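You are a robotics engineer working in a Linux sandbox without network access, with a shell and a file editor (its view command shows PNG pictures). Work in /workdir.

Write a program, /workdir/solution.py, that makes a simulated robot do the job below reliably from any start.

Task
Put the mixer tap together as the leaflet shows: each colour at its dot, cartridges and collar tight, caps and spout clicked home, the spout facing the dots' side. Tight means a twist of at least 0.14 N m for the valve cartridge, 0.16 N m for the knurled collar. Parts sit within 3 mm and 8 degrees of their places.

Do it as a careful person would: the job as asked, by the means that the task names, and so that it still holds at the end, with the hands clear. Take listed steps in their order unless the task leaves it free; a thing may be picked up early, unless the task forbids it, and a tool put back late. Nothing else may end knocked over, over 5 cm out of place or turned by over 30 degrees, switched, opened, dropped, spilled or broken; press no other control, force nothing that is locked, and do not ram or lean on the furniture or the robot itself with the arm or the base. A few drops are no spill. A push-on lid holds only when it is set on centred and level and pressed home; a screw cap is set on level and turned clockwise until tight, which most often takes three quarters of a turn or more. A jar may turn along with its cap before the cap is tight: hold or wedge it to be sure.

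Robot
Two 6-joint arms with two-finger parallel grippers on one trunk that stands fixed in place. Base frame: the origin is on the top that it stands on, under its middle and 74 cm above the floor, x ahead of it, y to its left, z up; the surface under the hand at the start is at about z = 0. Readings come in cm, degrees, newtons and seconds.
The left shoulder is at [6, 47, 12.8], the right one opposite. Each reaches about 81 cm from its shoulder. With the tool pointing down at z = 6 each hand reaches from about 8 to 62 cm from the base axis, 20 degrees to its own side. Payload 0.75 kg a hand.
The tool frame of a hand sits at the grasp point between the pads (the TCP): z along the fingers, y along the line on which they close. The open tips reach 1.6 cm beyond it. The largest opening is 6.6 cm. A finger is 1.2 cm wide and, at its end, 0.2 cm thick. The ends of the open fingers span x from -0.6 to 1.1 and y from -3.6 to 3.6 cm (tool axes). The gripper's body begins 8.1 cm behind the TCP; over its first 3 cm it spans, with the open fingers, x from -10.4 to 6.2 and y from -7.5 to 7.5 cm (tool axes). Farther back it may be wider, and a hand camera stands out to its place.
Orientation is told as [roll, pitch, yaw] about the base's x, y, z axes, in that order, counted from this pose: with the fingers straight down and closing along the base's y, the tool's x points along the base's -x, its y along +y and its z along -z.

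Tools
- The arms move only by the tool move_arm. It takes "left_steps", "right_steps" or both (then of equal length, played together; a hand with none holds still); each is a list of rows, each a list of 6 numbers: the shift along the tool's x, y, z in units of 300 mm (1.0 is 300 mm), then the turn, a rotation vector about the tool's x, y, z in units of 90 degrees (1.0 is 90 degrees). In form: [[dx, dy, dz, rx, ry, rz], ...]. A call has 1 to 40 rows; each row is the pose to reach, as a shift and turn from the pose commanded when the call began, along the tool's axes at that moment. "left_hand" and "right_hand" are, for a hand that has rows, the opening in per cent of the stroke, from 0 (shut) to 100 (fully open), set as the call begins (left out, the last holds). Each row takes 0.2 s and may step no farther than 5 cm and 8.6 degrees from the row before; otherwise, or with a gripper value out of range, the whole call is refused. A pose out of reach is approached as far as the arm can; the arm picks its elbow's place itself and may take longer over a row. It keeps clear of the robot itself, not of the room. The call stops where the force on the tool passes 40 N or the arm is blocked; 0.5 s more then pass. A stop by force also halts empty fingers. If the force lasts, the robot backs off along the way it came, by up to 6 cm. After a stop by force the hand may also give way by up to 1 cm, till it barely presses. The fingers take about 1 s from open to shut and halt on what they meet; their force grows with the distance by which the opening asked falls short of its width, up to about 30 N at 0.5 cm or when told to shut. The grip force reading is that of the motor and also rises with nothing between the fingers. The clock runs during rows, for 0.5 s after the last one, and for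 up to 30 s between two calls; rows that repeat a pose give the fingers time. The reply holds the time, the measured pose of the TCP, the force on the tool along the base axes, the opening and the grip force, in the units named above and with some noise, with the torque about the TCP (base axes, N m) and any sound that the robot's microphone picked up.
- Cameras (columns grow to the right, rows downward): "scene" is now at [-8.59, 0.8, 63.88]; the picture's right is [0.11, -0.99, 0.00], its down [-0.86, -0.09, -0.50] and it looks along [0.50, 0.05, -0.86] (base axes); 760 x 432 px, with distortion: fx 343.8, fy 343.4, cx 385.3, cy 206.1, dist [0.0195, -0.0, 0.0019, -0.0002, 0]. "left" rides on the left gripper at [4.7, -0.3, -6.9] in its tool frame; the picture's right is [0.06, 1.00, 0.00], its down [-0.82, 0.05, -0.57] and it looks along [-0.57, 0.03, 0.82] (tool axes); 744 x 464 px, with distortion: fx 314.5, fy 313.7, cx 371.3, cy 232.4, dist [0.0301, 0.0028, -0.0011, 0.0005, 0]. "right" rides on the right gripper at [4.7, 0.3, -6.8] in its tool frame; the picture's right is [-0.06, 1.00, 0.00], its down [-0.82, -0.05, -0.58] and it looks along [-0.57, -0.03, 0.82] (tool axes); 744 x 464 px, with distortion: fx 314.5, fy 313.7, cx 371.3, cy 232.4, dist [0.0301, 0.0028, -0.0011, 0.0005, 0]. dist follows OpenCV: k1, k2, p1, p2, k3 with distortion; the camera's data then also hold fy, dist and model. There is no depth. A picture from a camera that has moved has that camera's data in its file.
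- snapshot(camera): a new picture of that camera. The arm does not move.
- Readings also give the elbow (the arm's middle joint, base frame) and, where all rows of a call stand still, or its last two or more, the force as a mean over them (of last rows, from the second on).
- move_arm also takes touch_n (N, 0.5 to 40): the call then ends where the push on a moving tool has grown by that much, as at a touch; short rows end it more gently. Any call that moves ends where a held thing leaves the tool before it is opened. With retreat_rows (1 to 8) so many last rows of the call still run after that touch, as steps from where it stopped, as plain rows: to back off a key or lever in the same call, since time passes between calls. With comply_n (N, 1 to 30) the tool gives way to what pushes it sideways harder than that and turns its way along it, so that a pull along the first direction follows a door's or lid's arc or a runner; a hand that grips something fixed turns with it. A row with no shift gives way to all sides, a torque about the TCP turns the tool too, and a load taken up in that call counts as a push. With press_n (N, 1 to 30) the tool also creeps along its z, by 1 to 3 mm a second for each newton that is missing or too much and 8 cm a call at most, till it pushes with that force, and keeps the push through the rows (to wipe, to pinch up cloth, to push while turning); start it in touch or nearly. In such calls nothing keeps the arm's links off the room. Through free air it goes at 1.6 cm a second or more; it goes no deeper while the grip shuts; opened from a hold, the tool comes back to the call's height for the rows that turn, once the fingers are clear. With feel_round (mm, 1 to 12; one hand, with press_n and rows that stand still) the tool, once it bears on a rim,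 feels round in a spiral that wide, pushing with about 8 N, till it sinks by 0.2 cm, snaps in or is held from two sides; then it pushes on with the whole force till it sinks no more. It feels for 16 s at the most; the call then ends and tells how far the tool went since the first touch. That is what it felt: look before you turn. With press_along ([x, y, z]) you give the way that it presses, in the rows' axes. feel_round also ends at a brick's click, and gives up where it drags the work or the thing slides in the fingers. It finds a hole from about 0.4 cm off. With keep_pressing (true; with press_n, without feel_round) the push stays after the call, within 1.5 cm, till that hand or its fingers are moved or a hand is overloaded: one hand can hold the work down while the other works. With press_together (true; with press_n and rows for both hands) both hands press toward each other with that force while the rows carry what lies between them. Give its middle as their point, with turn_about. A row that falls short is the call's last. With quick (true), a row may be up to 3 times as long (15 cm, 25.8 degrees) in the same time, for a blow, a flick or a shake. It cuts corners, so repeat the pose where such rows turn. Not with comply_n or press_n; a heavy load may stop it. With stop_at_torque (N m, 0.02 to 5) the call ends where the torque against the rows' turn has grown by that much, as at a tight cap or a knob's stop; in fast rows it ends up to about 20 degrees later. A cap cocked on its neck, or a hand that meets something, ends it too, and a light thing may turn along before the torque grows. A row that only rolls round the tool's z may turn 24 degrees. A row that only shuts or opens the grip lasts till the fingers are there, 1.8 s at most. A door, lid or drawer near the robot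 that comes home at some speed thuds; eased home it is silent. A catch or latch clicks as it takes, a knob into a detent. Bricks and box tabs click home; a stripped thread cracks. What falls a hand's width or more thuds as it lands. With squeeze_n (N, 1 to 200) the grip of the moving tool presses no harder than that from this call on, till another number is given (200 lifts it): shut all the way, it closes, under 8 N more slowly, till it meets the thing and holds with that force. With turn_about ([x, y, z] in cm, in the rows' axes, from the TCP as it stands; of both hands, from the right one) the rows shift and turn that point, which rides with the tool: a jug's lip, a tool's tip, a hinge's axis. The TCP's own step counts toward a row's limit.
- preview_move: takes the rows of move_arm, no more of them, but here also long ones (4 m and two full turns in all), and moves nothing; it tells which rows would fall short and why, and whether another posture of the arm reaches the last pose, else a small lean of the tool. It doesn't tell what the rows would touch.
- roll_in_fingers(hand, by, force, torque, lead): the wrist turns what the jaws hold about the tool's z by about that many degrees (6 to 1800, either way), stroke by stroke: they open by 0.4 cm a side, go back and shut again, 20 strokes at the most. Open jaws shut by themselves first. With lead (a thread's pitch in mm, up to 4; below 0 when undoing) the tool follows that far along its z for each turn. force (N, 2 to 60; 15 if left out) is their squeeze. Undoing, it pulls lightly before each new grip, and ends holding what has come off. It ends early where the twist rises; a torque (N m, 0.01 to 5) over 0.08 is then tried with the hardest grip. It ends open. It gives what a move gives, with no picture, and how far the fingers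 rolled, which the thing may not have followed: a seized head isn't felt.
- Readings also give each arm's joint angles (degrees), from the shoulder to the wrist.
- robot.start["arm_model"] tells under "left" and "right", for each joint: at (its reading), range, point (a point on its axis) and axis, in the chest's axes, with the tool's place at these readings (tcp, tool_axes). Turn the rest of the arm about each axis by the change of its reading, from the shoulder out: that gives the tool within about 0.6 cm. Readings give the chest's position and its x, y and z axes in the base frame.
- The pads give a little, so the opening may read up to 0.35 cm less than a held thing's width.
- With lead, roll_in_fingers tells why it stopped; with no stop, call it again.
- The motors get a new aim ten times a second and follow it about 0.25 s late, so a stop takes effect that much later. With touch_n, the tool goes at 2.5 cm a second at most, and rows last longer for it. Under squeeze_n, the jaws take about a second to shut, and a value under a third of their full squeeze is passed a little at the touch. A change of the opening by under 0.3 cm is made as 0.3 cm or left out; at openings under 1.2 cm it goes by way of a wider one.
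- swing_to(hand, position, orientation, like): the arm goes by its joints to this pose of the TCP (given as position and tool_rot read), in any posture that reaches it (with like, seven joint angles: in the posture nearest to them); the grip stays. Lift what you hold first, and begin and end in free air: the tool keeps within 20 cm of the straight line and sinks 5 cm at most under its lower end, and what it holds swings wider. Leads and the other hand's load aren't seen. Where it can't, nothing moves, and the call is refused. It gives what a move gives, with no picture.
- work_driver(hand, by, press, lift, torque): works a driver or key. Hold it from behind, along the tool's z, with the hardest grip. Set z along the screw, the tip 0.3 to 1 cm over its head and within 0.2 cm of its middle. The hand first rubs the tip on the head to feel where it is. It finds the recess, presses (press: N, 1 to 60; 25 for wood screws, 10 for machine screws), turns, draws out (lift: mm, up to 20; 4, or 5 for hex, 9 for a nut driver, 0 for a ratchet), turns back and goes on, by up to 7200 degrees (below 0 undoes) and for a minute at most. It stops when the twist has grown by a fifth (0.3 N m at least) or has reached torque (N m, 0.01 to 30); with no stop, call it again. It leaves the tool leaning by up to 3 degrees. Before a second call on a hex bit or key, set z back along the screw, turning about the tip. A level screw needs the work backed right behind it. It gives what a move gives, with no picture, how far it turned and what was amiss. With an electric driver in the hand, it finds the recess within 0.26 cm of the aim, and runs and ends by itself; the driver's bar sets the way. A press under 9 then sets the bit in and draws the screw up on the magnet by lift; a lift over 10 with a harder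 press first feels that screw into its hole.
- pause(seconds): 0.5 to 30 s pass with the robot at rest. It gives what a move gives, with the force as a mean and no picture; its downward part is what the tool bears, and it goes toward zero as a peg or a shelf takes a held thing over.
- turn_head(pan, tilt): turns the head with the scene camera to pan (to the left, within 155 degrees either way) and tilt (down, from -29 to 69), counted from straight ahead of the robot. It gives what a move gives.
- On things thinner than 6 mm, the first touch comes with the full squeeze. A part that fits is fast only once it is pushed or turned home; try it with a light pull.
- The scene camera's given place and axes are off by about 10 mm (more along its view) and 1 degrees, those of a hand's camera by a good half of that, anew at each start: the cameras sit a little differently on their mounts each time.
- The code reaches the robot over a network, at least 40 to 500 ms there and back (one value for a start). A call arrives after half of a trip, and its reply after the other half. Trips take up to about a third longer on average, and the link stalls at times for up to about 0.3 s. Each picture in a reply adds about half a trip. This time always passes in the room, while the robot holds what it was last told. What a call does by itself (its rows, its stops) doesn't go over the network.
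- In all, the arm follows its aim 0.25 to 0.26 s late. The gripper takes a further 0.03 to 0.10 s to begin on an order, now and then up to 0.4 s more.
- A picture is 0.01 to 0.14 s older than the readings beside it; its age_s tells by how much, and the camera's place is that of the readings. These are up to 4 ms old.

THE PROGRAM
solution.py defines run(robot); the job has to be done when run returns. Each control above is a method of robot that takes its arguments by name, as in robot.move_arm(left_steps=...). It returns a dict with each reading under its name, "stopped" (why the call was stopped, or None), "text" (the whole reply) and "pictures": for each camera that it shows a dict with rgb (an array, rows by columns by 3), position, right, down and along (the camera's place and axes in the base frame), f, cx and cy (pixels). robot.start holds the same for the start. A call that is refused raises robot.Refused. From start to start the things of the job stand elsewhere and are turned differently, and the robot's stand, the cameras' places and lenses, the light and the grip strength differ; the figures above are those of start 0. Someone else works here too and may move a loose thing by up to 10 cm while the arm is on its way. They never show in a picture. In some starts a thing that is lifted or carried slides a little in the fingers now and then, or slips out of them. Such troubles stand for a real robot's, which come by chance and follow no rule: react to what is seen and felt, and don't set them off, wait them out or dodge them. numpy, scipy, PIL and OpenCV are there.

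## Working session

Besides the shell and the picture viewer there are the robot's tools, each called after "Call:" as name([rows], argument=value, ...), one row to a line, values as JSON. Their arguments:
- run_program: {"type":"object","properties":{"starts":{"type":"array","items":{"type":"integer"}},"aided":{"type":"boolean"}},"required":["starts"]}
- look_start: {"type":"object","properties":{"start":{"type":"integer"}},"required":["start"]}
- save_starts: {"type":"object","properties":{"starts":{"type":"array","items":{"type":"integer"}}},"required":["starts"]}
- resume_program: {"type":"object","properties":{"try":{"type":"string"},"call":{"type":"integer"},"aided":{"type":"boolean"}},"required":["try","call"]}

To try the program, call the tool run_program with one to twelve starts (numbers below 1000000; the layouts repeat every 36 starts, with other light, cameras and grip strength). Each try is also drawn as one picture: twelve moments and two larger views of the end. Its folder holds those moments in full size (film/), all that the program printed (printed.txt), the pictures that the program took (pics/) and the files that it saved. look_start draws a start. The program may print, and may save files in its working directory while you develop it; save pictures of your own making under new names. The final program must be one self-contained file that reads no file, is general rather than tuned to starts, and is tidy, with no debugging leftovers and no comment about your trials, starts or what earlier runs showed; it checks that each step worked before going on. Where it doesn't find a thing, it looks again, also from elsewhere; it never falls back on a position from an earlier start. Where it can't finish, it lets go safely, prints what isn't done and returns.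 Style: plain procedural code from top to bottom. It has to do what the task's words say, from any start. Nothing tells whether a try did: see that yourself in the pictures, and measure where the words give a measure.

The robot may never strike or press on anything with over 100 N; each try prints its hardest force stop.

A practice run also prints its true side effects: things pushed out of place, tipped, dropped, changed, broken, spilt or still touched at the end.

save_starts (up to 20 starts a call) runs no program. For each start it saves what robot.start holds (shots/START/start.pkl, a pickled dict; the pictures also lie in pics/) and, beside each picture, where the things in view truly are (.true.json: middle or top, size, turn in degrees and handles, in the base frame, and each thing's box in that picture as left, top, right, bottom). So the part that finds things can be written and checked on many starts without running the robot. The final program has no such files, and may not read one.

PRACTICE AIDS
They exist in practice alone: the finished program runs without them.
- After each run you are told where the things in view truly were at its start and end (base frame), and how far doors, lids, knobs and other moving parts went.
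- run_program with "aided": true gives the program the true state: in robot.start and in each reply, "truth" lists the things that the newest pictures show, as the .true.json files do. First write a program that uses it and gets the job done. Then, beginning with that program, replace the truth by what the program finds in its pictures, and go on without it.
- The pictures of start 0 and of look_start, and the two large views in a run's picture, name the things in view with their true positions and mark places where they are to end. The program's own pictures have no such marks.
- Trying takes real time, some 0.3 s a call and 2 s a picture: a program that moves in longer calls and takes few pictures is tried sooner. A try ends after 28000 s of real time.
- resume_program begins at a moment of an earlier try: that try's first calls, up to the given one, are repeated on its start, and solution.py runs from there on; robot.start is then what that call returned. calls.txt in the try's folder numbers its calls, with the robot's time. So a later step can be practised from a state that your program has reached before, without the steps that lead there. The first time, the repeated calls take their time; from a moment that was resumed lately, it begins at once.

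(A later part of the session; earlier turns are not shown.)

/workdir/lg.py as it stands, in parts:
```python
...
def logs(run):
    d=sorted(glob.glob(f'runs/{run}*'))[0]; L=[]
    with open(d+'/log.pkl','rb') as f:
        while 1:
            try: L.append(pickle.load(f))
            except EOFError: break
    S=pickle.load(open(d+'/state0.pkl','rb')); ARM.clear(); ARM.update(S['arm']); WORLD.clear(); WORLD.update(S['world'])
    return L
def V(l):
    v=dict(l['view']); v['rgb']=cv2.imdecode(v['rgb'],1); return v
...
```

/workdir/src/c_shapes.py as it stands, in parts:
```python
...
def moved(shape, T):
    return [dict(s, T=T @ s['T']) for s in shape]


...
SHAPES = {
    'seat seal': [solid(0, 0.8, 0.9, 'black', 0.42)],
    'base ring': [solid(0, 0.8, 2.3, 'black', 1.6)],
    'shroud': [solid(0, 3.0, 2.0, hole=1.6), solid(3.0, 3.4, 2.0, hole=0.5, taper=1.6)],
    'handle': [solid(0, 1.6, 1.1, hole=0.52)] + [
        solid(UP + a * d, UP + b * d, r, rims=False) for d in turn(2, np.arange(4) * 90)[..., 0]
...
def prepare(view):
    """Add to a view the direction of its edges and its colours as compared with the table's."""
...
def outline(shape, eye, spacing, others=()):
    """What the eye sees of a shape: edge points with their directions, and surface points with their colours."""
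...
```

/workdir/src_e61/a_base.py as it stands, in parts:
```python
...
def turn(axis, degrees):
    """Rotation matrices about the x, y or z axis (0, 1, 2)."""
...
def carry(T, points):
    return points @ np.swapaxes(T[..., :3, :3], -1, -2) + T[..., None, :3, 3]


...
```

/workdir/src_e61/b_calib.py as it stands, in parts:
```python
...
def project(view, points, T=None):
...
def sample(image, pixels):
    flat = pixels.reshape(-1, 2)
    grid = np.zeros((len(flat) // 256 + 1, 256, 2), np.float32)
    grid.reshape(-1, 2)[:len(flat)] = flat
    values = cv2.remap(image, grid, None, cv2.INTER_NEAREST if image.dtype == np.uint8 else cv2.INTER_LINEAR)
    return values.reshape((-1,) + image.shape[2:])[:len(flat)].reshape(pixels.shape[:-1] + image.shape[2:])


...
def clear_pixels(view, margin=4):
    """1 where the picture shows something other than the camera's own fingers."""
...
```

```bash
cd /workdir; python3 - <<'E'
import glob,re
n=0
for f in sorted(glob.glob('runs/0[3-6]*/notes.txt')):
    L=open(f).read().splitlines(); cur=None; blk=[]
    for i,l in enumerate(L):
        if not l.startswith((' ','==','STOP')): cur=l; blk=[]
        blk.append(l)
        if cur and cur.startswith('seat seal') and l.startswith('  tamp') and not any(b.startswith('  tamp') for b in blk[:-1]):
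            n+=1
            z=float(re.findall(r'\[([^\]]*)\]',l)[0].split()[2])
            if z>0.3:
                print(f[5:-10],cur[:80]); 
                for b in blk+L[i+1:i+4]:
                    if b.startswith(('  tamp','  down','  in hand','  shut')): print('     ',b[:110])
print(n)
E
python3 lg.py 066_start171 "n in ('seat seal',) and t in ('held','last','placed','in place')" 12
```

```text
046_start53 seat seal red left [24.26 26.44] cost 0.0 head -45 pitch 0 w 1.8 
        shut 1.66
        in hand [0. 0. 0.] 1.07 w 1.66 [29.6, 15.6, 8.0] tilt 1 yaw 154.0
        down 6.15 [0. 0.] [-0.   -0.04 -0.03] [-0.07  0.06  0.04] [-0.5  1.7 -1.5] 0.04
        in hand [0. 0. 0.] 1.11 w 1.66 [29.4, 15.6, 6.6] tilt 3 yaw 154.0
        tamp [-0.07  0.05  0.39] [-2.9  3.3  6.1] 0.0 0.39 0.39 0.39
046_start72 seat seal red left [18.38 21.02] cost 0.0 head -60 pitch 0 w 1.8 
        shut 1.72
        in hand [0. 0. 0.] 0.84 w 1.72 [34.6, 10.5, 7.9] tilt 0 yaw 174.0
        down 6.22 [0. 0.] [0.03 0.02 0.04] [0.   0.07 0.11] [-0.7  1.   0.3] 0.11
        in hand [0. 0. 0.] 0.90 w 1.72 [34.6, 10.6, 6.6] tilt 3 yaw 174.0
        tamp [-0.07  0.04  0.52] [-3.8  4.7  5.6] 0.02 0.53 0.52 0.52
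046_start73 seat seal red left [13.3  26.86] cost 0.0 head -60 pitch 0 w 1.8 
        shut 1.7
        in hand [0. 0. 0.] 0.91 w 1.7 [29.6, 5.6, 8.0] tilt 1 yaw 40.0
        down 6.21 [0. 0.] [ 0.03 -0.03  0.01] [0.01 0.01 0.05] [ 0.7 -1.   0.7] 0.05
        in hand [0. 0. 0.] 0.87 w 1.7 [29.5, 5.5, 6.7] tilt 0 yaw 41.0
        tamp [0.   0.   0.32] [-0.5  0.9  5.8] 0.04 0.32 0.32 0.32
046_start75 seat seal red left [16.1  19.38] cost 0.0 head -60 pitch 0 w 1.8 
        shut 1.7
        in hand [0. 0. 0.] 0.54 w 1.7 [34.4, 10.4, 8.3] tilt 1 yaw 13.0
        down 6.18 [0. 0.] [-0.03  0.03 -0.1 ] [-0.05  0.05  0.01] [-1.2  1.5 -1.6] 0.01
        in hand [0. 0. 0.] 0.46 w 1.7 [34.3, 10.6, 6.8] tilt 1 yaw 13.0
        tamp [ 0.03 -0.04  0.85] [-3.4  4.6 10.7] 0.0 0.85
046_start79 seat seal red left [34.32 44.12] cost 0.0 head -15 pitch 0 w 1.8 
        shut 1.67
        in hand [0. 0. 0.] 1.33 w 1.67 [29.4, 5.6, 7.8] tilt 0 yaw -179.0
        down 6.15 [0. 0.] [-0.02  0.02  0.03] [-0.04  0.    0.03] [ 1.7 -3.3  0.6] 0.03
        in hand [0. 0. 0.] 1.39 w 1.63 [29.5, 5.4, 6.5] tilt 0 yaw -179.0
        tamp [-0.01  0.07  0.44] [-0.1  1.   3.9] 0.0 0.44 0.44 0.44
046_start79 seat seal blue right [40.66 -5.54] cost 0.0 head 45 pitch 0 w 1.8 
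        shut 1.71
        in hand [0. 0. 0.] 0.92 w 1.71 [29.4, -9.5, 8.0] tilt 1 yaw 160.0
        down 6.15 [0. 0.] [ 0.08 -0.04  0.  ] [ 0.04 -0.03 -0.03] [-0.3  0.5 -0.5] -0.03
        in hand [0. 0. 0.] 1.05 w 1.71 [29.5, -9.5, 6.6] tilt 1 yaw 160.0
        tamp [0.06 0.08 0.38] [-1.2 -1.4  3.3] 0.04 0.38 0.38 0.38
046_start81 seat seal blue right [ 25.3  -19.04] cost 0.0 head 60 pitch 0 w 1.8 
        shut 1.65
        in hand [0. 0. 0.] 0.97 w 1.65 [34.5, -4.6, 7.7] tilt 0 yaw -90.0
        down 6.21 [0. 0.] [0.04 0.01 0.26] [-0.01 -0.07  0.09] [-4.2 -5.4 -1.4] 0.09
        in hand [0. 0. 0.] 0.94 w 1.65 [34.5, -4.6, 6.6] tilt 0 yaw -90.0
        tamp [ 0.04 -0.    0.36] [2.  3.2 4.3] 0.0 0.38 0.37 0.36
046_start82 seat seal red left [43.72  4.32] cost 0.1 head -105 pitch 0 w 1.8 
        shut 1.72
        in hand [0. 0. 0.] 0.40 w 1.72 [34.4, 10.4, 8.1] tilt 1 yaw -47.0
        down 6.15 [0. 0.] [-0.04  0.    0.02] [ 0.01 -0.02  0.02] [ 2.7 -3.   0.7] 0.02
        in hand [0. 0. 0.] 0.97 w 1.72 [34.4, 10.4, 6.6] tilt 3 yaw -46.0
        tamp [-0.04 -0.01  0.42] [0.  0.9 4.6] 0.0 0.43 0.42 0.42
046_start82 seat seal blue right [ 18.16 -18.12] cost 0.5 head -165 pitch 0 w 1.8 
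        shut 1.68
        in hand [0. 0. 0.] 0.98 w 1.68 [34.4, -4.6, 8.1] tilt 0 yaw 56.0
        down 6.24 [0. 0.] [ 0.02 -0.02  0.12] [ 0.05 -0.04  0.07] [-1.2  0.3 -2. ] 0.23 0.07
        in hand [0. 0. 0.] 0.79 w 1.68 [34.4, -4.6, 6.7] tilt 0 yaw 56.0
        tamp [0.05 0.03 0.34] [-1.6 -0.9  1.4] 0.0 0.35 0.34 0.34
046_start88 seat seal red left [32.4 30.4] cost 0.0 head -30 pitch 0 w 1.8 
        shut 1.72
        in hand [0. 0. 0.] 1.26 w 1.72 [34.6, 10.4, 8.1] tilt 0 yaw 63.0
        down 6.23 [0. 0.] [ 0.    0.01 -0.1 ] [0.   0.02 0.06] [-1.2  2.4 -1.4] 0.06
        in hand [0. 0. 0.] 1.29 w 1.72 [34.6, 10.5, 6.6] tilt 2 yaw 63.0
        tamp [0.   0.05 0.41] [-3.7  5.9 -0.1] 0.04 0.41 0.41 0.41
046_start88 seat seal blue right [18.64 -5.14] cost 0.3 head 45 pitch 0 w 1.8 
        shut 1.72
        in hand [0. 0. 0.] 0.97 w 1.72 [34.6, -4.5, 8.1] tilt 1 yaw -82.0
        down 6.21 [0. 0.] [ 0.01 -0.02 -0.  ] [ 0.01 -0.05  0.  ] [-1.2 -3.6 -2.7] 0.0
        in hand [0. 0. 0.] 1.03 w 1.72 [34.5, -4.5, 6.6] tilt 1 yaw -82.0
        tamp [-0.03 -0.01  0.36] [-2.6 -3.7 -1.2] 0.06 0.37 0.35 0.36
047_start21 seat seal red left [27.6  4. ] cost 0.0 head -60 pitch 0 w 1.8 
        shut 1.68
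        in hand [0.  0.  0.1] 0.81 w 1.68 
        down 5.98 [0. 0.] [0.03 0.   0.04] [ 0.07 -0.02  0.16] [-1.7  0.8  2.6] 0.15 0.16 0.16
        tamp [-0.02 -0.02  0.32] [-4.   2.3  4.2] 0.0 0.36 0.33 0.32
047_start22 seat seal red left [36.94 20.66] cost 0.0 head -15 pitch 0 w 1.8 
        shut 1.66
        in hand [0. 0. 0.] 0.86 w 1.66 
        down 5.97 [0. 0.] [ 0.02 -0.01 -0.03] [ 0.05 -0.05  0.16] [ 1.3 -1.5  6. ] 0.17 0.16 0.16
        tamp [0.04 0.02 0.39] [-2.7  3.6  4.6] 0.0 0.41 0.39 0.39
047_start23 seat seal red left [25.82 26.53] cost 0.0 head -45 pitch 0 w 1.8 
        shut 1.71
        in hand [0. 0. 0.] 0.85 w 1.71 
        down 6.01 [0. 0.] [ 0.01 -0.05  0.  ] [-0.   -0.08  0.37] [ 0.  -1.5  5.5] 0.37 0.37 0.37
        in hand [0. 0. 0.] 0.89 w 1.71 
        down 6.01 [-0.06  0.05] [-0.04 -0.03 -0.04] [-0.07 -0.03  0.36] [-1.2  3.9  5.1] 0.36 0.36 0.36
        in hand [0. 0. 0.] 0.96 w 1.71 
        down 6.01 [ 0.01 -0.11] [-0.01 -0.02 -0.02] [-0.04 -0.01  0.34] [-1.   1.4  3.9] 0.34 0.34 0.34
        in hand [0. 0. 0.] 1.02 w 1.71 
        down 6.01 [0.08 0.1 ] [-0.    0.04  0.01] [-0.01 -0.05  0.35] [-1.5  2.5  5. ] 0.36 0.35 0.35
        in hand [0. 0. 0.] 1.08 w 1.71 
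        down 6.01 [-0.15 -0.03] [-0.    0.05  0.06] [0.08 0.06 0.37] [-0.2  1.1  4.5] 0.36 0.36 0.37
        in hand [0. 0. 0.] 0.95 w 1.71 
        down 6.01 [ 0.14 -0.09] [-0.04 -0.   -0.03] [-0.04 -0.06  0.35] [-0.2  1.   2.3] 0.35 0.35 0.35
        in hand [0. 0. 0.] 0.92 w 1.71 
        down 6.01 [-0.05  0.18] [ 0.02 -0.04  0.03] [ 0.02 -0.02  0.36] [-0.4  2.4  5.2] 0.36 0.36 0.36
        in hand [0. 0. 0.] 1.03 w 1.71 
        down 6.01 [-0.09 -0.18] [ 0.   -0.04  0.05] [-0.   -0.07  0.36] [-0.4  0.3  4.8] 0.36 0.36 0.36
        in hand [0. 0. 0.] 0.92 w 1.71 
        down 6.01 [0.2  0.07] [-0.01  0.04  0.05] [0.01 0.01 0.35] [-1.2  1.8  4.4] 0.35 0.36 0.35
        in hand [0. 0. 0.] 1.01 w 1.71 
        down 6.01 [-0.21  0.09] [0.01 0.03 0.01] [0.03 0.02 0.36] [-0.9  1.4  4.6] 0.36 0.37 0.36
        in hand [0. 0. 0.] 0.97 w 1.71 
        down 6.01 [ 0.1  -0.21] [ 0.04 -0.   -0.04] [0.04 0.02 0.36] [-1.1  2.3  2.7] 0.37 0.36 0.36
        in hand [0. 0. 0.] 1.02 w 1.71 
        down 6.01 [0.07 0.24] [-0.01  0.03  0.02] [-0.01  0.07  0.33] [-2.1  5.4  0.3] 0.34 0.33 0.33
        in hand [ 0.   0.  -0.1] 1.00 w 1.71 
        down 6.11 [-0.23 -0.13] [-0.   -0.03  0.03] [-0.05 -0.02  0.36] [-1.4  4.3  3.2] 0.36 0.36 0.36
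        in hand [-0.1  0.   0. ] 0.90 w 1.71 
        down 6.01 [ 0.26 -0.06] [-0.02 -0.02  0.02] [0.04 0.02 0.36] [-0.9  2.3  2.4] 0.35 0.36 0.36
        in hand [ 0.   0.  -0.1] 1.06 w 1.71 
        down 6.11 [-0.16  0.23] [-0.02 -0.01  0.02] [-0.01  0.04  0.37] [0.  0.7 4.4] 0.37 0.37 0.37
        in hand [ 0.   0.  -0.1] 0.87 w 1.71 
        down 6.11 [-0.04 -0.29] [ 0.01  0.05 -0.03] [ 0.09 -0.07  0.35] [ 0.3 -1.   2.9] 0.36 0.36 0.35
        tamp [0.03 0.02 0.71] [-1.8  4.6 12.5] 0.0 0.71
047_start24 seat seal red left [45.88  2.1 ] cost 0.4 head -45 pitch -10 w 1.8 
        shut 1.68
        in hand [0. 0. 0.] 1.13 w 1.67 
        down 5.97 [0. 0.] [ 0.04 -0.02 -0.03] [0.   0.02 0.12] [0.  0.2 1. ] 0.12
        tamp [0.11 0.01 0.4 ] [-0.2  2.   4.1] 0.0 0.41 0.4 0.4
047_start25 seat seal red left [13.63 22.27] cost 0.4 head -30 pitch 10 w 1.8 
        shut 1.72
        in hand [0. 0. 0.] 1.13 w 1.72 
        down 5.97 [0. 0.] [-0.01  0.1  -0.11] [ 0.02 -0.02  0.28] [-1.3  3.8 -1.2] 0.19 0.21 0.28
        in hand [0.3 0.  0. ] 1.08 w 1.72 
        down 5.97 [-0.06  0.05] [0.02 0.03 0.03] [ 0.06 -0.02  0.24] [-1.8  3.  -1.5] 0.24 0.23 0.24
        in hand [0.1 0.  0. ] 1.02 w 1.66 
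        down 5.97 [ 0.01 -0.11] [-0.01 -0.04 -0.08] [ 0.02 -0.04  0.28] [-1.9  5.  -1.3] 0.22 0.22 0.28
        in hand [0.1 0.  0. ] 0.90 w 1.66 
        down 5.97 [0.08 0.1 ] [-0.15  0.14 -0.04] [-0.   -0.04  0.21] [ 2.8 -6.2  6. ] 0.22 0.21 0.21
        tamp [-0.04  0.03  0.38] [-2.4  3.1  4.7] 0.0 0.39 0.39 0.38
047_start26 seat seal red left [23.54 51.09] cost 0.2 head -30 pitch 0 w 1.8 
        shut 1.72
        in hand [0. 0. 0.] 1.16 w 1.72 
        down 6.04 [0. 0.] [ 0.01 -0.05 -0.04] [ 0.07 -0.03  0.14] [-1.1  0.8 -1. ] 0.14 0.14 0.14
        tamp [-0.03  0.06  0.42] [-2.   1.9  7.3] 0.06 0.43 0.42 0.42
047_start27 seat seal red left [38.72  0.52] cost 0.0 head -60 pitch 0 w 1.8 
        shut 1.63
        in hand [0. 0. 0.] 0.87 w 1.63 
        down 5.97 [0. 0.] [0.02 0.04 0.1 ] [-0.04 -0.    0.14] [-2.2  4.2 -0.6] 0.23 0.14 0.14
        tamp [0.01 0.03 0.53] [-3.   4.8  3.6] 0.0 0.53 0.53 0.53
047_start28 seat seal red left [42.42 20.26] cost 0.0 head -45 pitch 0 w 1.8 
        shut 1.63
        in hand [0. 0. 0.] 0.88 w 1.63 
        down 5.97 [0. 0.] [ 0.    0.04 -0.03] [ 0.06 -0.    0.21] [ 0.4 -0.3  1.8] 0.21 0.21 0.21
        in hand [0. 0. 0.] 0.91 w 1.63 
        down 5.97 [-0.06  0.05] [ 0.03 -0.01 -0.03] [-0.02 -0.01  0.21] [-1.   0.7  2.2] 0.21 0.21 0.21
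        in hand [0. 0. 0.] 0.83 w 1.63 
        down 5.97 [ 0.01 -0.11] [-0.01  0.02 -0.02] [0.01 0.06 0.2 ] [-1.4  1.9  6.5] 0.2 0.21 0.2
        tamp [0.01 0.03 0.47] [-4.4  5.1  1.9] 0.0 0.47 0.47 0.47
047_start28 seat seal blue right [ 47.66 -20.3 ] cost 0.6 head -15 pitch 10 w 1.8 
        shut 1.69
        in hand [0.  0.  0.1] 1.07 w 1.69 
        down 5.97 [0. 0.] [-0.04 -0.03 -0.27] [ 0.01 -0.01  0.16] [0.2 0.9 0. ] 0.17 0.16 0.16
        tamp [-0.04 -0.05  0.36] [0.7 3.6 7.7] 0.02 0.4 0.37 0.36
047_start29 seat seal red left [17.2  10.48] cost 0.4 head -45 pitch 0 w 1.8 
        shut 1.69
        in hand [0. 0. 0.] 0.99 w 1.69 
        down 6.06 [0. 0.] [-0.05  0.08 -0.07] [0.05 0.04 0.05] [ 1.3 -1.1  0.6] 0.05
        tamp [0.02 0.01 0.37] [-1.6  2.1  3. ] 0.03 0.37 0.37 0.37
047_start31 seat seal blue right [ 24.16 -10.98] cost 0.0 head 60 pitch 0 w 1.8 
        shut 1.71
        in hand [0. 0. 0.] 1.01 w 1.71 
        down 6.04 [0. 0.] [0.03 0.03 0.08] [-0.06 -0.06  0.  ] [-2.4 -1.9 -1. ] 0.0
        tamp [0.07 0.02 0.67] [-4.6 -5.7  5.3] 0.03 0.62 0.65 0.67
057_start126 seat seal blue right [ 25.33 -32.98] cost 0.0 head 45 pitch 0 w 1.8 
        shut 1.7
        in hand [0. 0. 0.] 1.03 w 1.7 
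        down 6.06 [0. 0.] [ 0.04 -0.01 -0.04] [-0.02 -0.04 -0.05] [-2.7 -2.3 -1.2] -0.05
        tamp [0.1  0.08 0.37] [2.3 2.9 3.2] 0.07 0.19 0.32 0.37
057_start129 seat seal blue left [19.4 -0.4] cost 0.6 head -0 pitch 10 w 1.8 
        shut 1.62
        in hand [0. 0. 0.] 1.05 w 1.62 
        tamp [ 0.17 -0.18  0.95] [-0.3 -1.1  2.8] 0.04 0.95
        tamp [ 0.13 -0.26  0.87] [-2.1  1.5  0.1] 0.04 0.87
        tamp [ 0.36 -0.08  0.87] [ 2.8 -1.6  3.2] 0.04 0.87
057_start130 seat seal blue left [20.22 -0.52] cost 0.5 head -0 pitch 10 w 1.8 
        shut 1.72
        in hand [ 0.   0.  -0.1] 0.99 w 1.72 
        down 5.98 [0. 0.] [-0.02 -0.02  0.02] [-0.02  0.01  0.08] [-2.6  5.8 -1.8] 0.08
        tamp [0.06 0.   0.34] [ 2.1 -3.7  4.3] 0.02 0.37 0.36 0.34
062_start11 seat seal red left [22.92  9.92] cost 0.0 head -60 pitch 0 w 1.8 
        shut 1.65 [-0.02  0.03 -0.09] elbow 103
        in hand [0. 0. 0.] 0.92 w 1.65 [34.6, 10.6, 8.1] tilt 178 yaw 94.0
        down 5.98 [0. 0.] [-0.02 -0.01 -0.05] [0.02 0.01 0.06] [ 0.8 -1.6 -1.3] 0.22 0.06
        tamp [ 0.01 -0.01  0.32] [-2.9  3.   1.6] 0.08 0.44 0.41 0.32
066_start171 seat seal blue right [ 45.34 -35.7 ] cost 3.4 head -75 pitch 10 w 1.8 
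        shut 1.7 [-0.   -0.06 -0.06] elbow 103
        in hand [0.1 0.  0. ] 0.98 w 1.7 
        down 5.98 [0. 0.] [0.01 0.07 0.04] [-0.02 -0.02  0.1 ] [ 0.   0.6 -0.5] 0.1
        tamp [0.13 0.23 0.84] [ 0.7  1.5 10.5] 0.0 0.84
        tamp [0.38 0.17 0.79] [0.7 0.9 8.2] 0.0 0.79
        tamp [0.35 0.33 0.75] [1.4 0.7 7.3] 0.0 0.75
183
```

View /workdir/tmp/m.png

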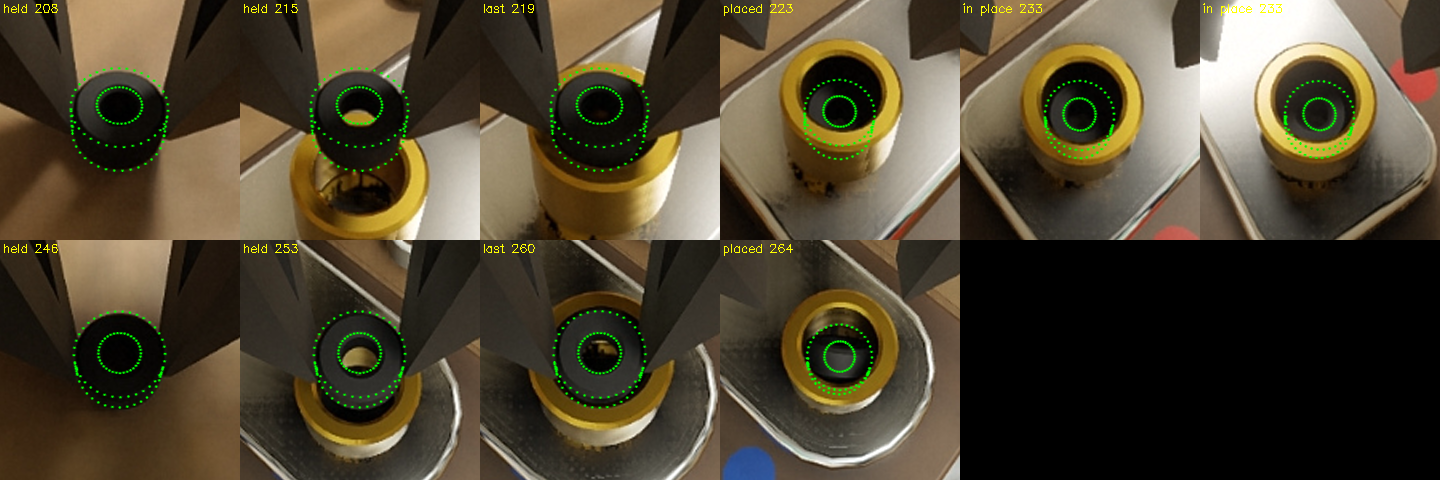

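```bash
cd /workdir; cat > t71.py <<'E'
from lg import *
L=logs('066_start168')
np.set_printoptions(precision=2,suppress=True)
def feats(view):
    view['clear']=clear_pixels(view)
    log = np.log(cv2.GaussianBlur(view['rgb'].astype(np.float32), (0, 0), 0.8) + 10)
    colours = np.dstack([log[..., 0] - log[..., 1], log[..., 1] - log[..., 2], log.mean(2)])
    small, weight = colours[2::4, 2::4], view['clear'][2::4, 2::4]
    weight = weight * np.exp(-((small[..., :2] - [0.26, 0.36]) ** 2 / [0.15 ** 2, 0.2 ** 2]).sum(2)).astype(np.float32) + np.float32(1e-9)
    table = cv2.GaussianBlur(small * weight[..., None], (0, 0), 15) / cv2.GaussianBlur(weight, (0, 0), 15)[..., None]
    return colours - cv2.resize(table, colours.shape[1::-1]) * np.float32([0.5, 0.5, 1]), cv2.resize(table, colours.shape[1::-1])
for l in L:
    if l.get('name')=='strainer' and l['tag'] in('search','locate') and l['calls']<1035:
        v=V(l); c,t=feats(v)
        p=project(v,carry(l['pose'],np.c_[0.95*turn(2,np.arange(0,360,30))[:,:2,0],np.full(12,.8)]))
        print(l['calls'],v['hand'],np.median(sample(c,p),0),np.median(sample(t,p),0),np.median(sample(v['rgb'],p),0),np.bincount(sample(prepare(v)['colours'],p),minlength=10))
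E
python3 t71.py; python3 - <<'E'
import glob,re
out={}
for f in sorted(glob.glob('/workdir/runs/0[56]*/notes.txt')):
    cur=None
    for l in open(f):
        if not l.startswith((' ','==','STOP')): cur=' '.join(l.split()[:2])
        if l.startswith('  in place') and cur.split()[0] in('seat','strainer','bush','spout'): out.setdefault(cur,[]).append(float(l.split()[2]))
for k,v in out.items(): print(k,len(v),sorted(v)[:14], sorted(v)[len(v)//2])
E
```

```text
980 right [-0.77  0.4  -0.09] [0.19 0.39 4.95] [ 91.5 188.5 101. ] [ 0  0  0  0  0 12  0  0  0  0]
982 right [-0.92  0.53 -0.32] [0.2  0.41 4.96] [ 74.  167.   80.5] [ 0  0  0  0  0 12  0  0  0  0]
1003 left [-0.31  0.15 -0.11] [0.14 0.28 5.2 ] [128. 182. 126.] [0 0 0 4 1 5 0 2 0 0]
1007 left [-0.3   0.07  0.21] [0.14 0.25 5.21] [201.  254.  209.5] [0 0 0 6 5 1 0 0 0 0]
1010 left [-0.29  0.07  0.2 ] [0.14 0.26 5.23] [201.  254.5 208. ] [0 0 0 5 7 0 0 0 0 0]
1013 left [-0.38  0.15  0.11] [0.14 0.27 5.2 ] [174.5 249.5 186. ] [ 0  0  0  0  0 12  0  0  0  0]
1016 left [-0.32  0.09  0.24] [0.14 0.26 5.14] [189.5 244.5 197.5] [0 0 0 3 4 5 0 0 0 0]
1019 left [-0.24  0.03  0.31] [0.15 0.25 5.15] [214. 255. 218.] [ 0  0  0  0 12  0  0  0  0  0]
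1025 right [-0.81  0.42  0.02] [0.22 0.43 4.82] [ 88.5 193.   97.5] [ 0  0  0  0  0 12  0  0  0  0]
1030 left [-0.3   0.07  0.15] [0.13 0.25 5.19] [184.5 234.  192. ] [ 0  0  0 12  0  0  0  0  0  0]
1033 left [-0.34  0.11  0.27] [0.15 0.25 5.07] [187.5 245.5 192. ] [0 0 0 1 2 9 0 0 0 0]
seat seal 121 [0.12, 0.18, 0.2, 0.23, 0.23, 0.23, 0.25, 0.25, 0.26, 0.26, 0.26, 0.26, 0.26, 0.28] 0.41
strainer middle 53 [0.17, 0.18, 0.2, 0.21, 0.22, 0.22, 0.23, 0.24, 0.24, 0.24, 0.25, 0.26, 0.26, 0.28] 0.34
bush middle 49 [0.61, 0.62, 0.62, 0.62, 0.63, 0.63, 0.63, 0.65, 0.65, 0.65, 0.66, 0.66, 0.66, 0.66] 0.69
spout seal 48 [0.14, 0.23, 0.29, 0.4, 0.41, 0.43, 0.44, 0.45, 0.45, 0.47, 0.47, 0.47, 0.48, 0.49] 0.67
```

```bash
cd /workdir; cat exp/res.py; cat build.sh; grep -n "== step" runs/066_start171/notes.txt runs/066_start167/notes.txt runs/066_start173/notes.txt runs/066_start168/notes.txt | grep -E "171.*step (1|99) |167.*step (16) |173.*step (14|15) |168.*step 12 "; sed -n '/^def checkpoint/,/^def /p' src/*.py | head -30; ls src
```

```text
import glob
def run(robot):
    DEBUG['aided'] = 'truth' in robot.start
    now = robot.start['time_s']
    for d in sorted(glob.glob('/workdir/runs/0[3-9]*') + glob.glob('/workdir/runs/1*'))[::-1]:
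        if not os.path.exists(d + '/calls.txt') or not os.path.exists(d + '/notes.txt'): continue
        T = {int(l.split()[0]): float(l.split()[1]) for l in open(d + '/calls.txt') if l[0].isdigit()}
        hit = [int(l.split()[2]) for l in open(d + '/notes.txt') if l.startswith('== step') and l.split()[2] != '99' and not (l.split()[2] == '0' and open(d + '/notes.txt').read(7) == 'resumed') and abs(T.get(int(l.split()[4]), -9) - now) < 0.7]
        if hit: break
    else: print('no state for', now); return
    S = pickle.load(open(d + '/state%d.pkl' % hit[0], 'rb')); ARM.update(S['arm']); WORLD.update(S['world']); DEBUG['calls'] = S['calls']
    robot = Spy(robot); note('resumed', d, hit)
    for thing in WORLD['things']: thing.pop('tried', None)
    checkpoint(robot, 0)
    for step, (name, boss) in list(enumerate(LEAFLET))[hit[0]:]:
        if not install(robot, name, boss):
            print('Not done', name, boss); checkpoint(robot, 99); break
        checkpoint(robot, step + 1)
    withdraw(robot)
cd /workdir; cat src/[a-y]_*.py exp/dbg.py $1 > solution.py; python3 -m py_compile solution.py
runs/066_start171/notes.txt:32:== step 1 calls 233 cpu 139
runs/066_start171/notes.txt:86:== step 99 calls 389 cpu 229
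runs/066_start167/notes.txt:375:== step 16 calls 1234 cpu 197
runs/066_start173/notes.txt:374:== step 14 calls 1147 cpu 178
runs/066_start173/notes.txt:389:== step 15 calls 1188 cpu 181
runs/066_start168/notes.txt:318:== step 12 calls 975 cpu 149
a_base.py
b_calib.py
c_shapes.py
d_find.py
e_move.py
e_plan.py
f_job.py
```

```bash
cd /workdir; cat > t72.py <<'E'
from lg import *
exec(open('t71.py').read().split("L=logs")[0]+"def feats"+open('t71.py').read().split("def feats")[1].split("for l in L")[0])
np.set_printoptions(precision=2,suppress=True)
rows=[]
for d in sorted(glob.glob('runs/06[0-6]_*')+glob.glob('runs/057_*')):
    if not os.path.exists(d+'/state0.pkl') or not os.path.exists(d+'/log.pkl'): continue
    L=logs(d[5:]); last=None
    for l in L:
        n=l.get('name')
        if l['tag']=='locate' and n in('strainer','red cap','blue cap','spout seal','bush','seat seal','base ring') and l['pose'][2,2]>.9 and last!=n:
            v=V(l); c,t=feats(v); sh=SHAPES[n]
            e,skin,col=outline(moved(sh,l['pose']),v['T'][:3,3],.15)
            p=project(v,skin); lab=sample(prepare(v)['colours'],p)
            if (lab>0).sum()>5:
              bad=(lab!=col)&(lab>0)
              rows.append((n,1-bad.sum()/(lab>0).sum(),d[5:],l['calls'],np.median(sample(c,p)[bad],0) if bad.any() else 0,np.bincount(lab[bad],minlength=10).argmax()))
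        last=n if l['tag']=='locate' else None
for n in dict.fromkeys(r[0] for r in rows):
    R=sorted([r for r in rows if r[0]==n],key=lambda r:r[1]); print(n,len(R),'median %.2f'%R[len(R)//2][1])
    for r in R[:5]: print('   %.2f'%r[1],*r[2:])
E
time python3 t72.py
```

```text
seat seal 151 median 1.00
   0.00 057_start125 99 [0.07 0.11 0.14] 1
   0.00 061_start138 129 [0.06 0.11 0.13] 1
   0.00 061_start144 130 [0.09 0.15 0.03] 1
   0.00 061_start145 99 [0.12 0.18 0.04] 1
   0.00 062_start17 137 [0.03 0.06 0.56] 4
base ring 119 median 0.88
   0.17 061_start146 541 [-0.11 -0.13  0.27] 4
   0.23 066_start174 556 [-0.09 -0.12  0.21] 4
   0.29 062_start17 811 [-0.12 -0.14 -0.07] 4
   0.29 062_start10 629 [-0.12 -0.15  0.29] 4
   0.30 066_start167 565 [-0.08 -0.12  0.2 ] 4
red cap 119 median 0.90
   0.00 062_start16 2205 [0.07 0.06 0.15] 1
   0.00 062_start8 1751 [0.11 0.51 0.05] 7
   0.00 062_start9 1693 [0.12 0.23 0.04] 1
   0.03 062_start17 1224 [0.06 0.34 0.03] 7
   0.21 062_start13 1545 [ 0.06  0.04 -0.61] 3
blue cap 104 median 1.00
   0.00 062_start11 1671 [ 0.09  0.46 -0.22] 1
   0.00 062_start12 1610 [ 0.1   0.48 -0.33] 7
   0.53 063_start12 293 [-0.07 -0.3  -1.06] 3
   0.53 063_start12 318 [-0.05 -0.32 -1.08] 3
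   0.54 057_start133 887 [-0.06 -0.24  0.22] 4
strainer 67 median 1.00
   0.00 062_start17 1409 [ 0.42  0.04 -0.07] 8
   0.50 066_start168 1003 [-0.3   0.07  0.11] 3
   0.70 062_start14 1716 [ 0.2   0.31 -0.85] 2
   1.00 057_start125 881 0 0
   1.00 057_start126 905 0 0
bush 83 median 1.00
   0.00 057_start134 925 [0.08 0.15 0.09] 1
   0.00 066_start166 1198 [ 0.18  0.28 -0.16] 1
   0.23 062_start6 4263 [ 0.11  0.12 -0.27] 1
   0.57 063_start11 350 [ 0.2   0.38 -0.35] 1
   0.57 063_start11 372 [ 0.19  0.38 -0.39] 1
spout seal 57 median 1.00
   0.42 062_start13 2014 [0.14 0.2  0.07] 1
   0.46 062_start13 2062 [0.17 0.23 0.08] 1
   0.50 062_start13 2081 [0.14 0.19 0.13] 1
   0.50 062_start6 4423 [ 0.7   0.53 -1.56] 8
   0.58 057_start132 1007 [ 0.63  0.63 -1.34] 8
real	2m9.078s
user	2m2.401s
sys	0m7.447s
```

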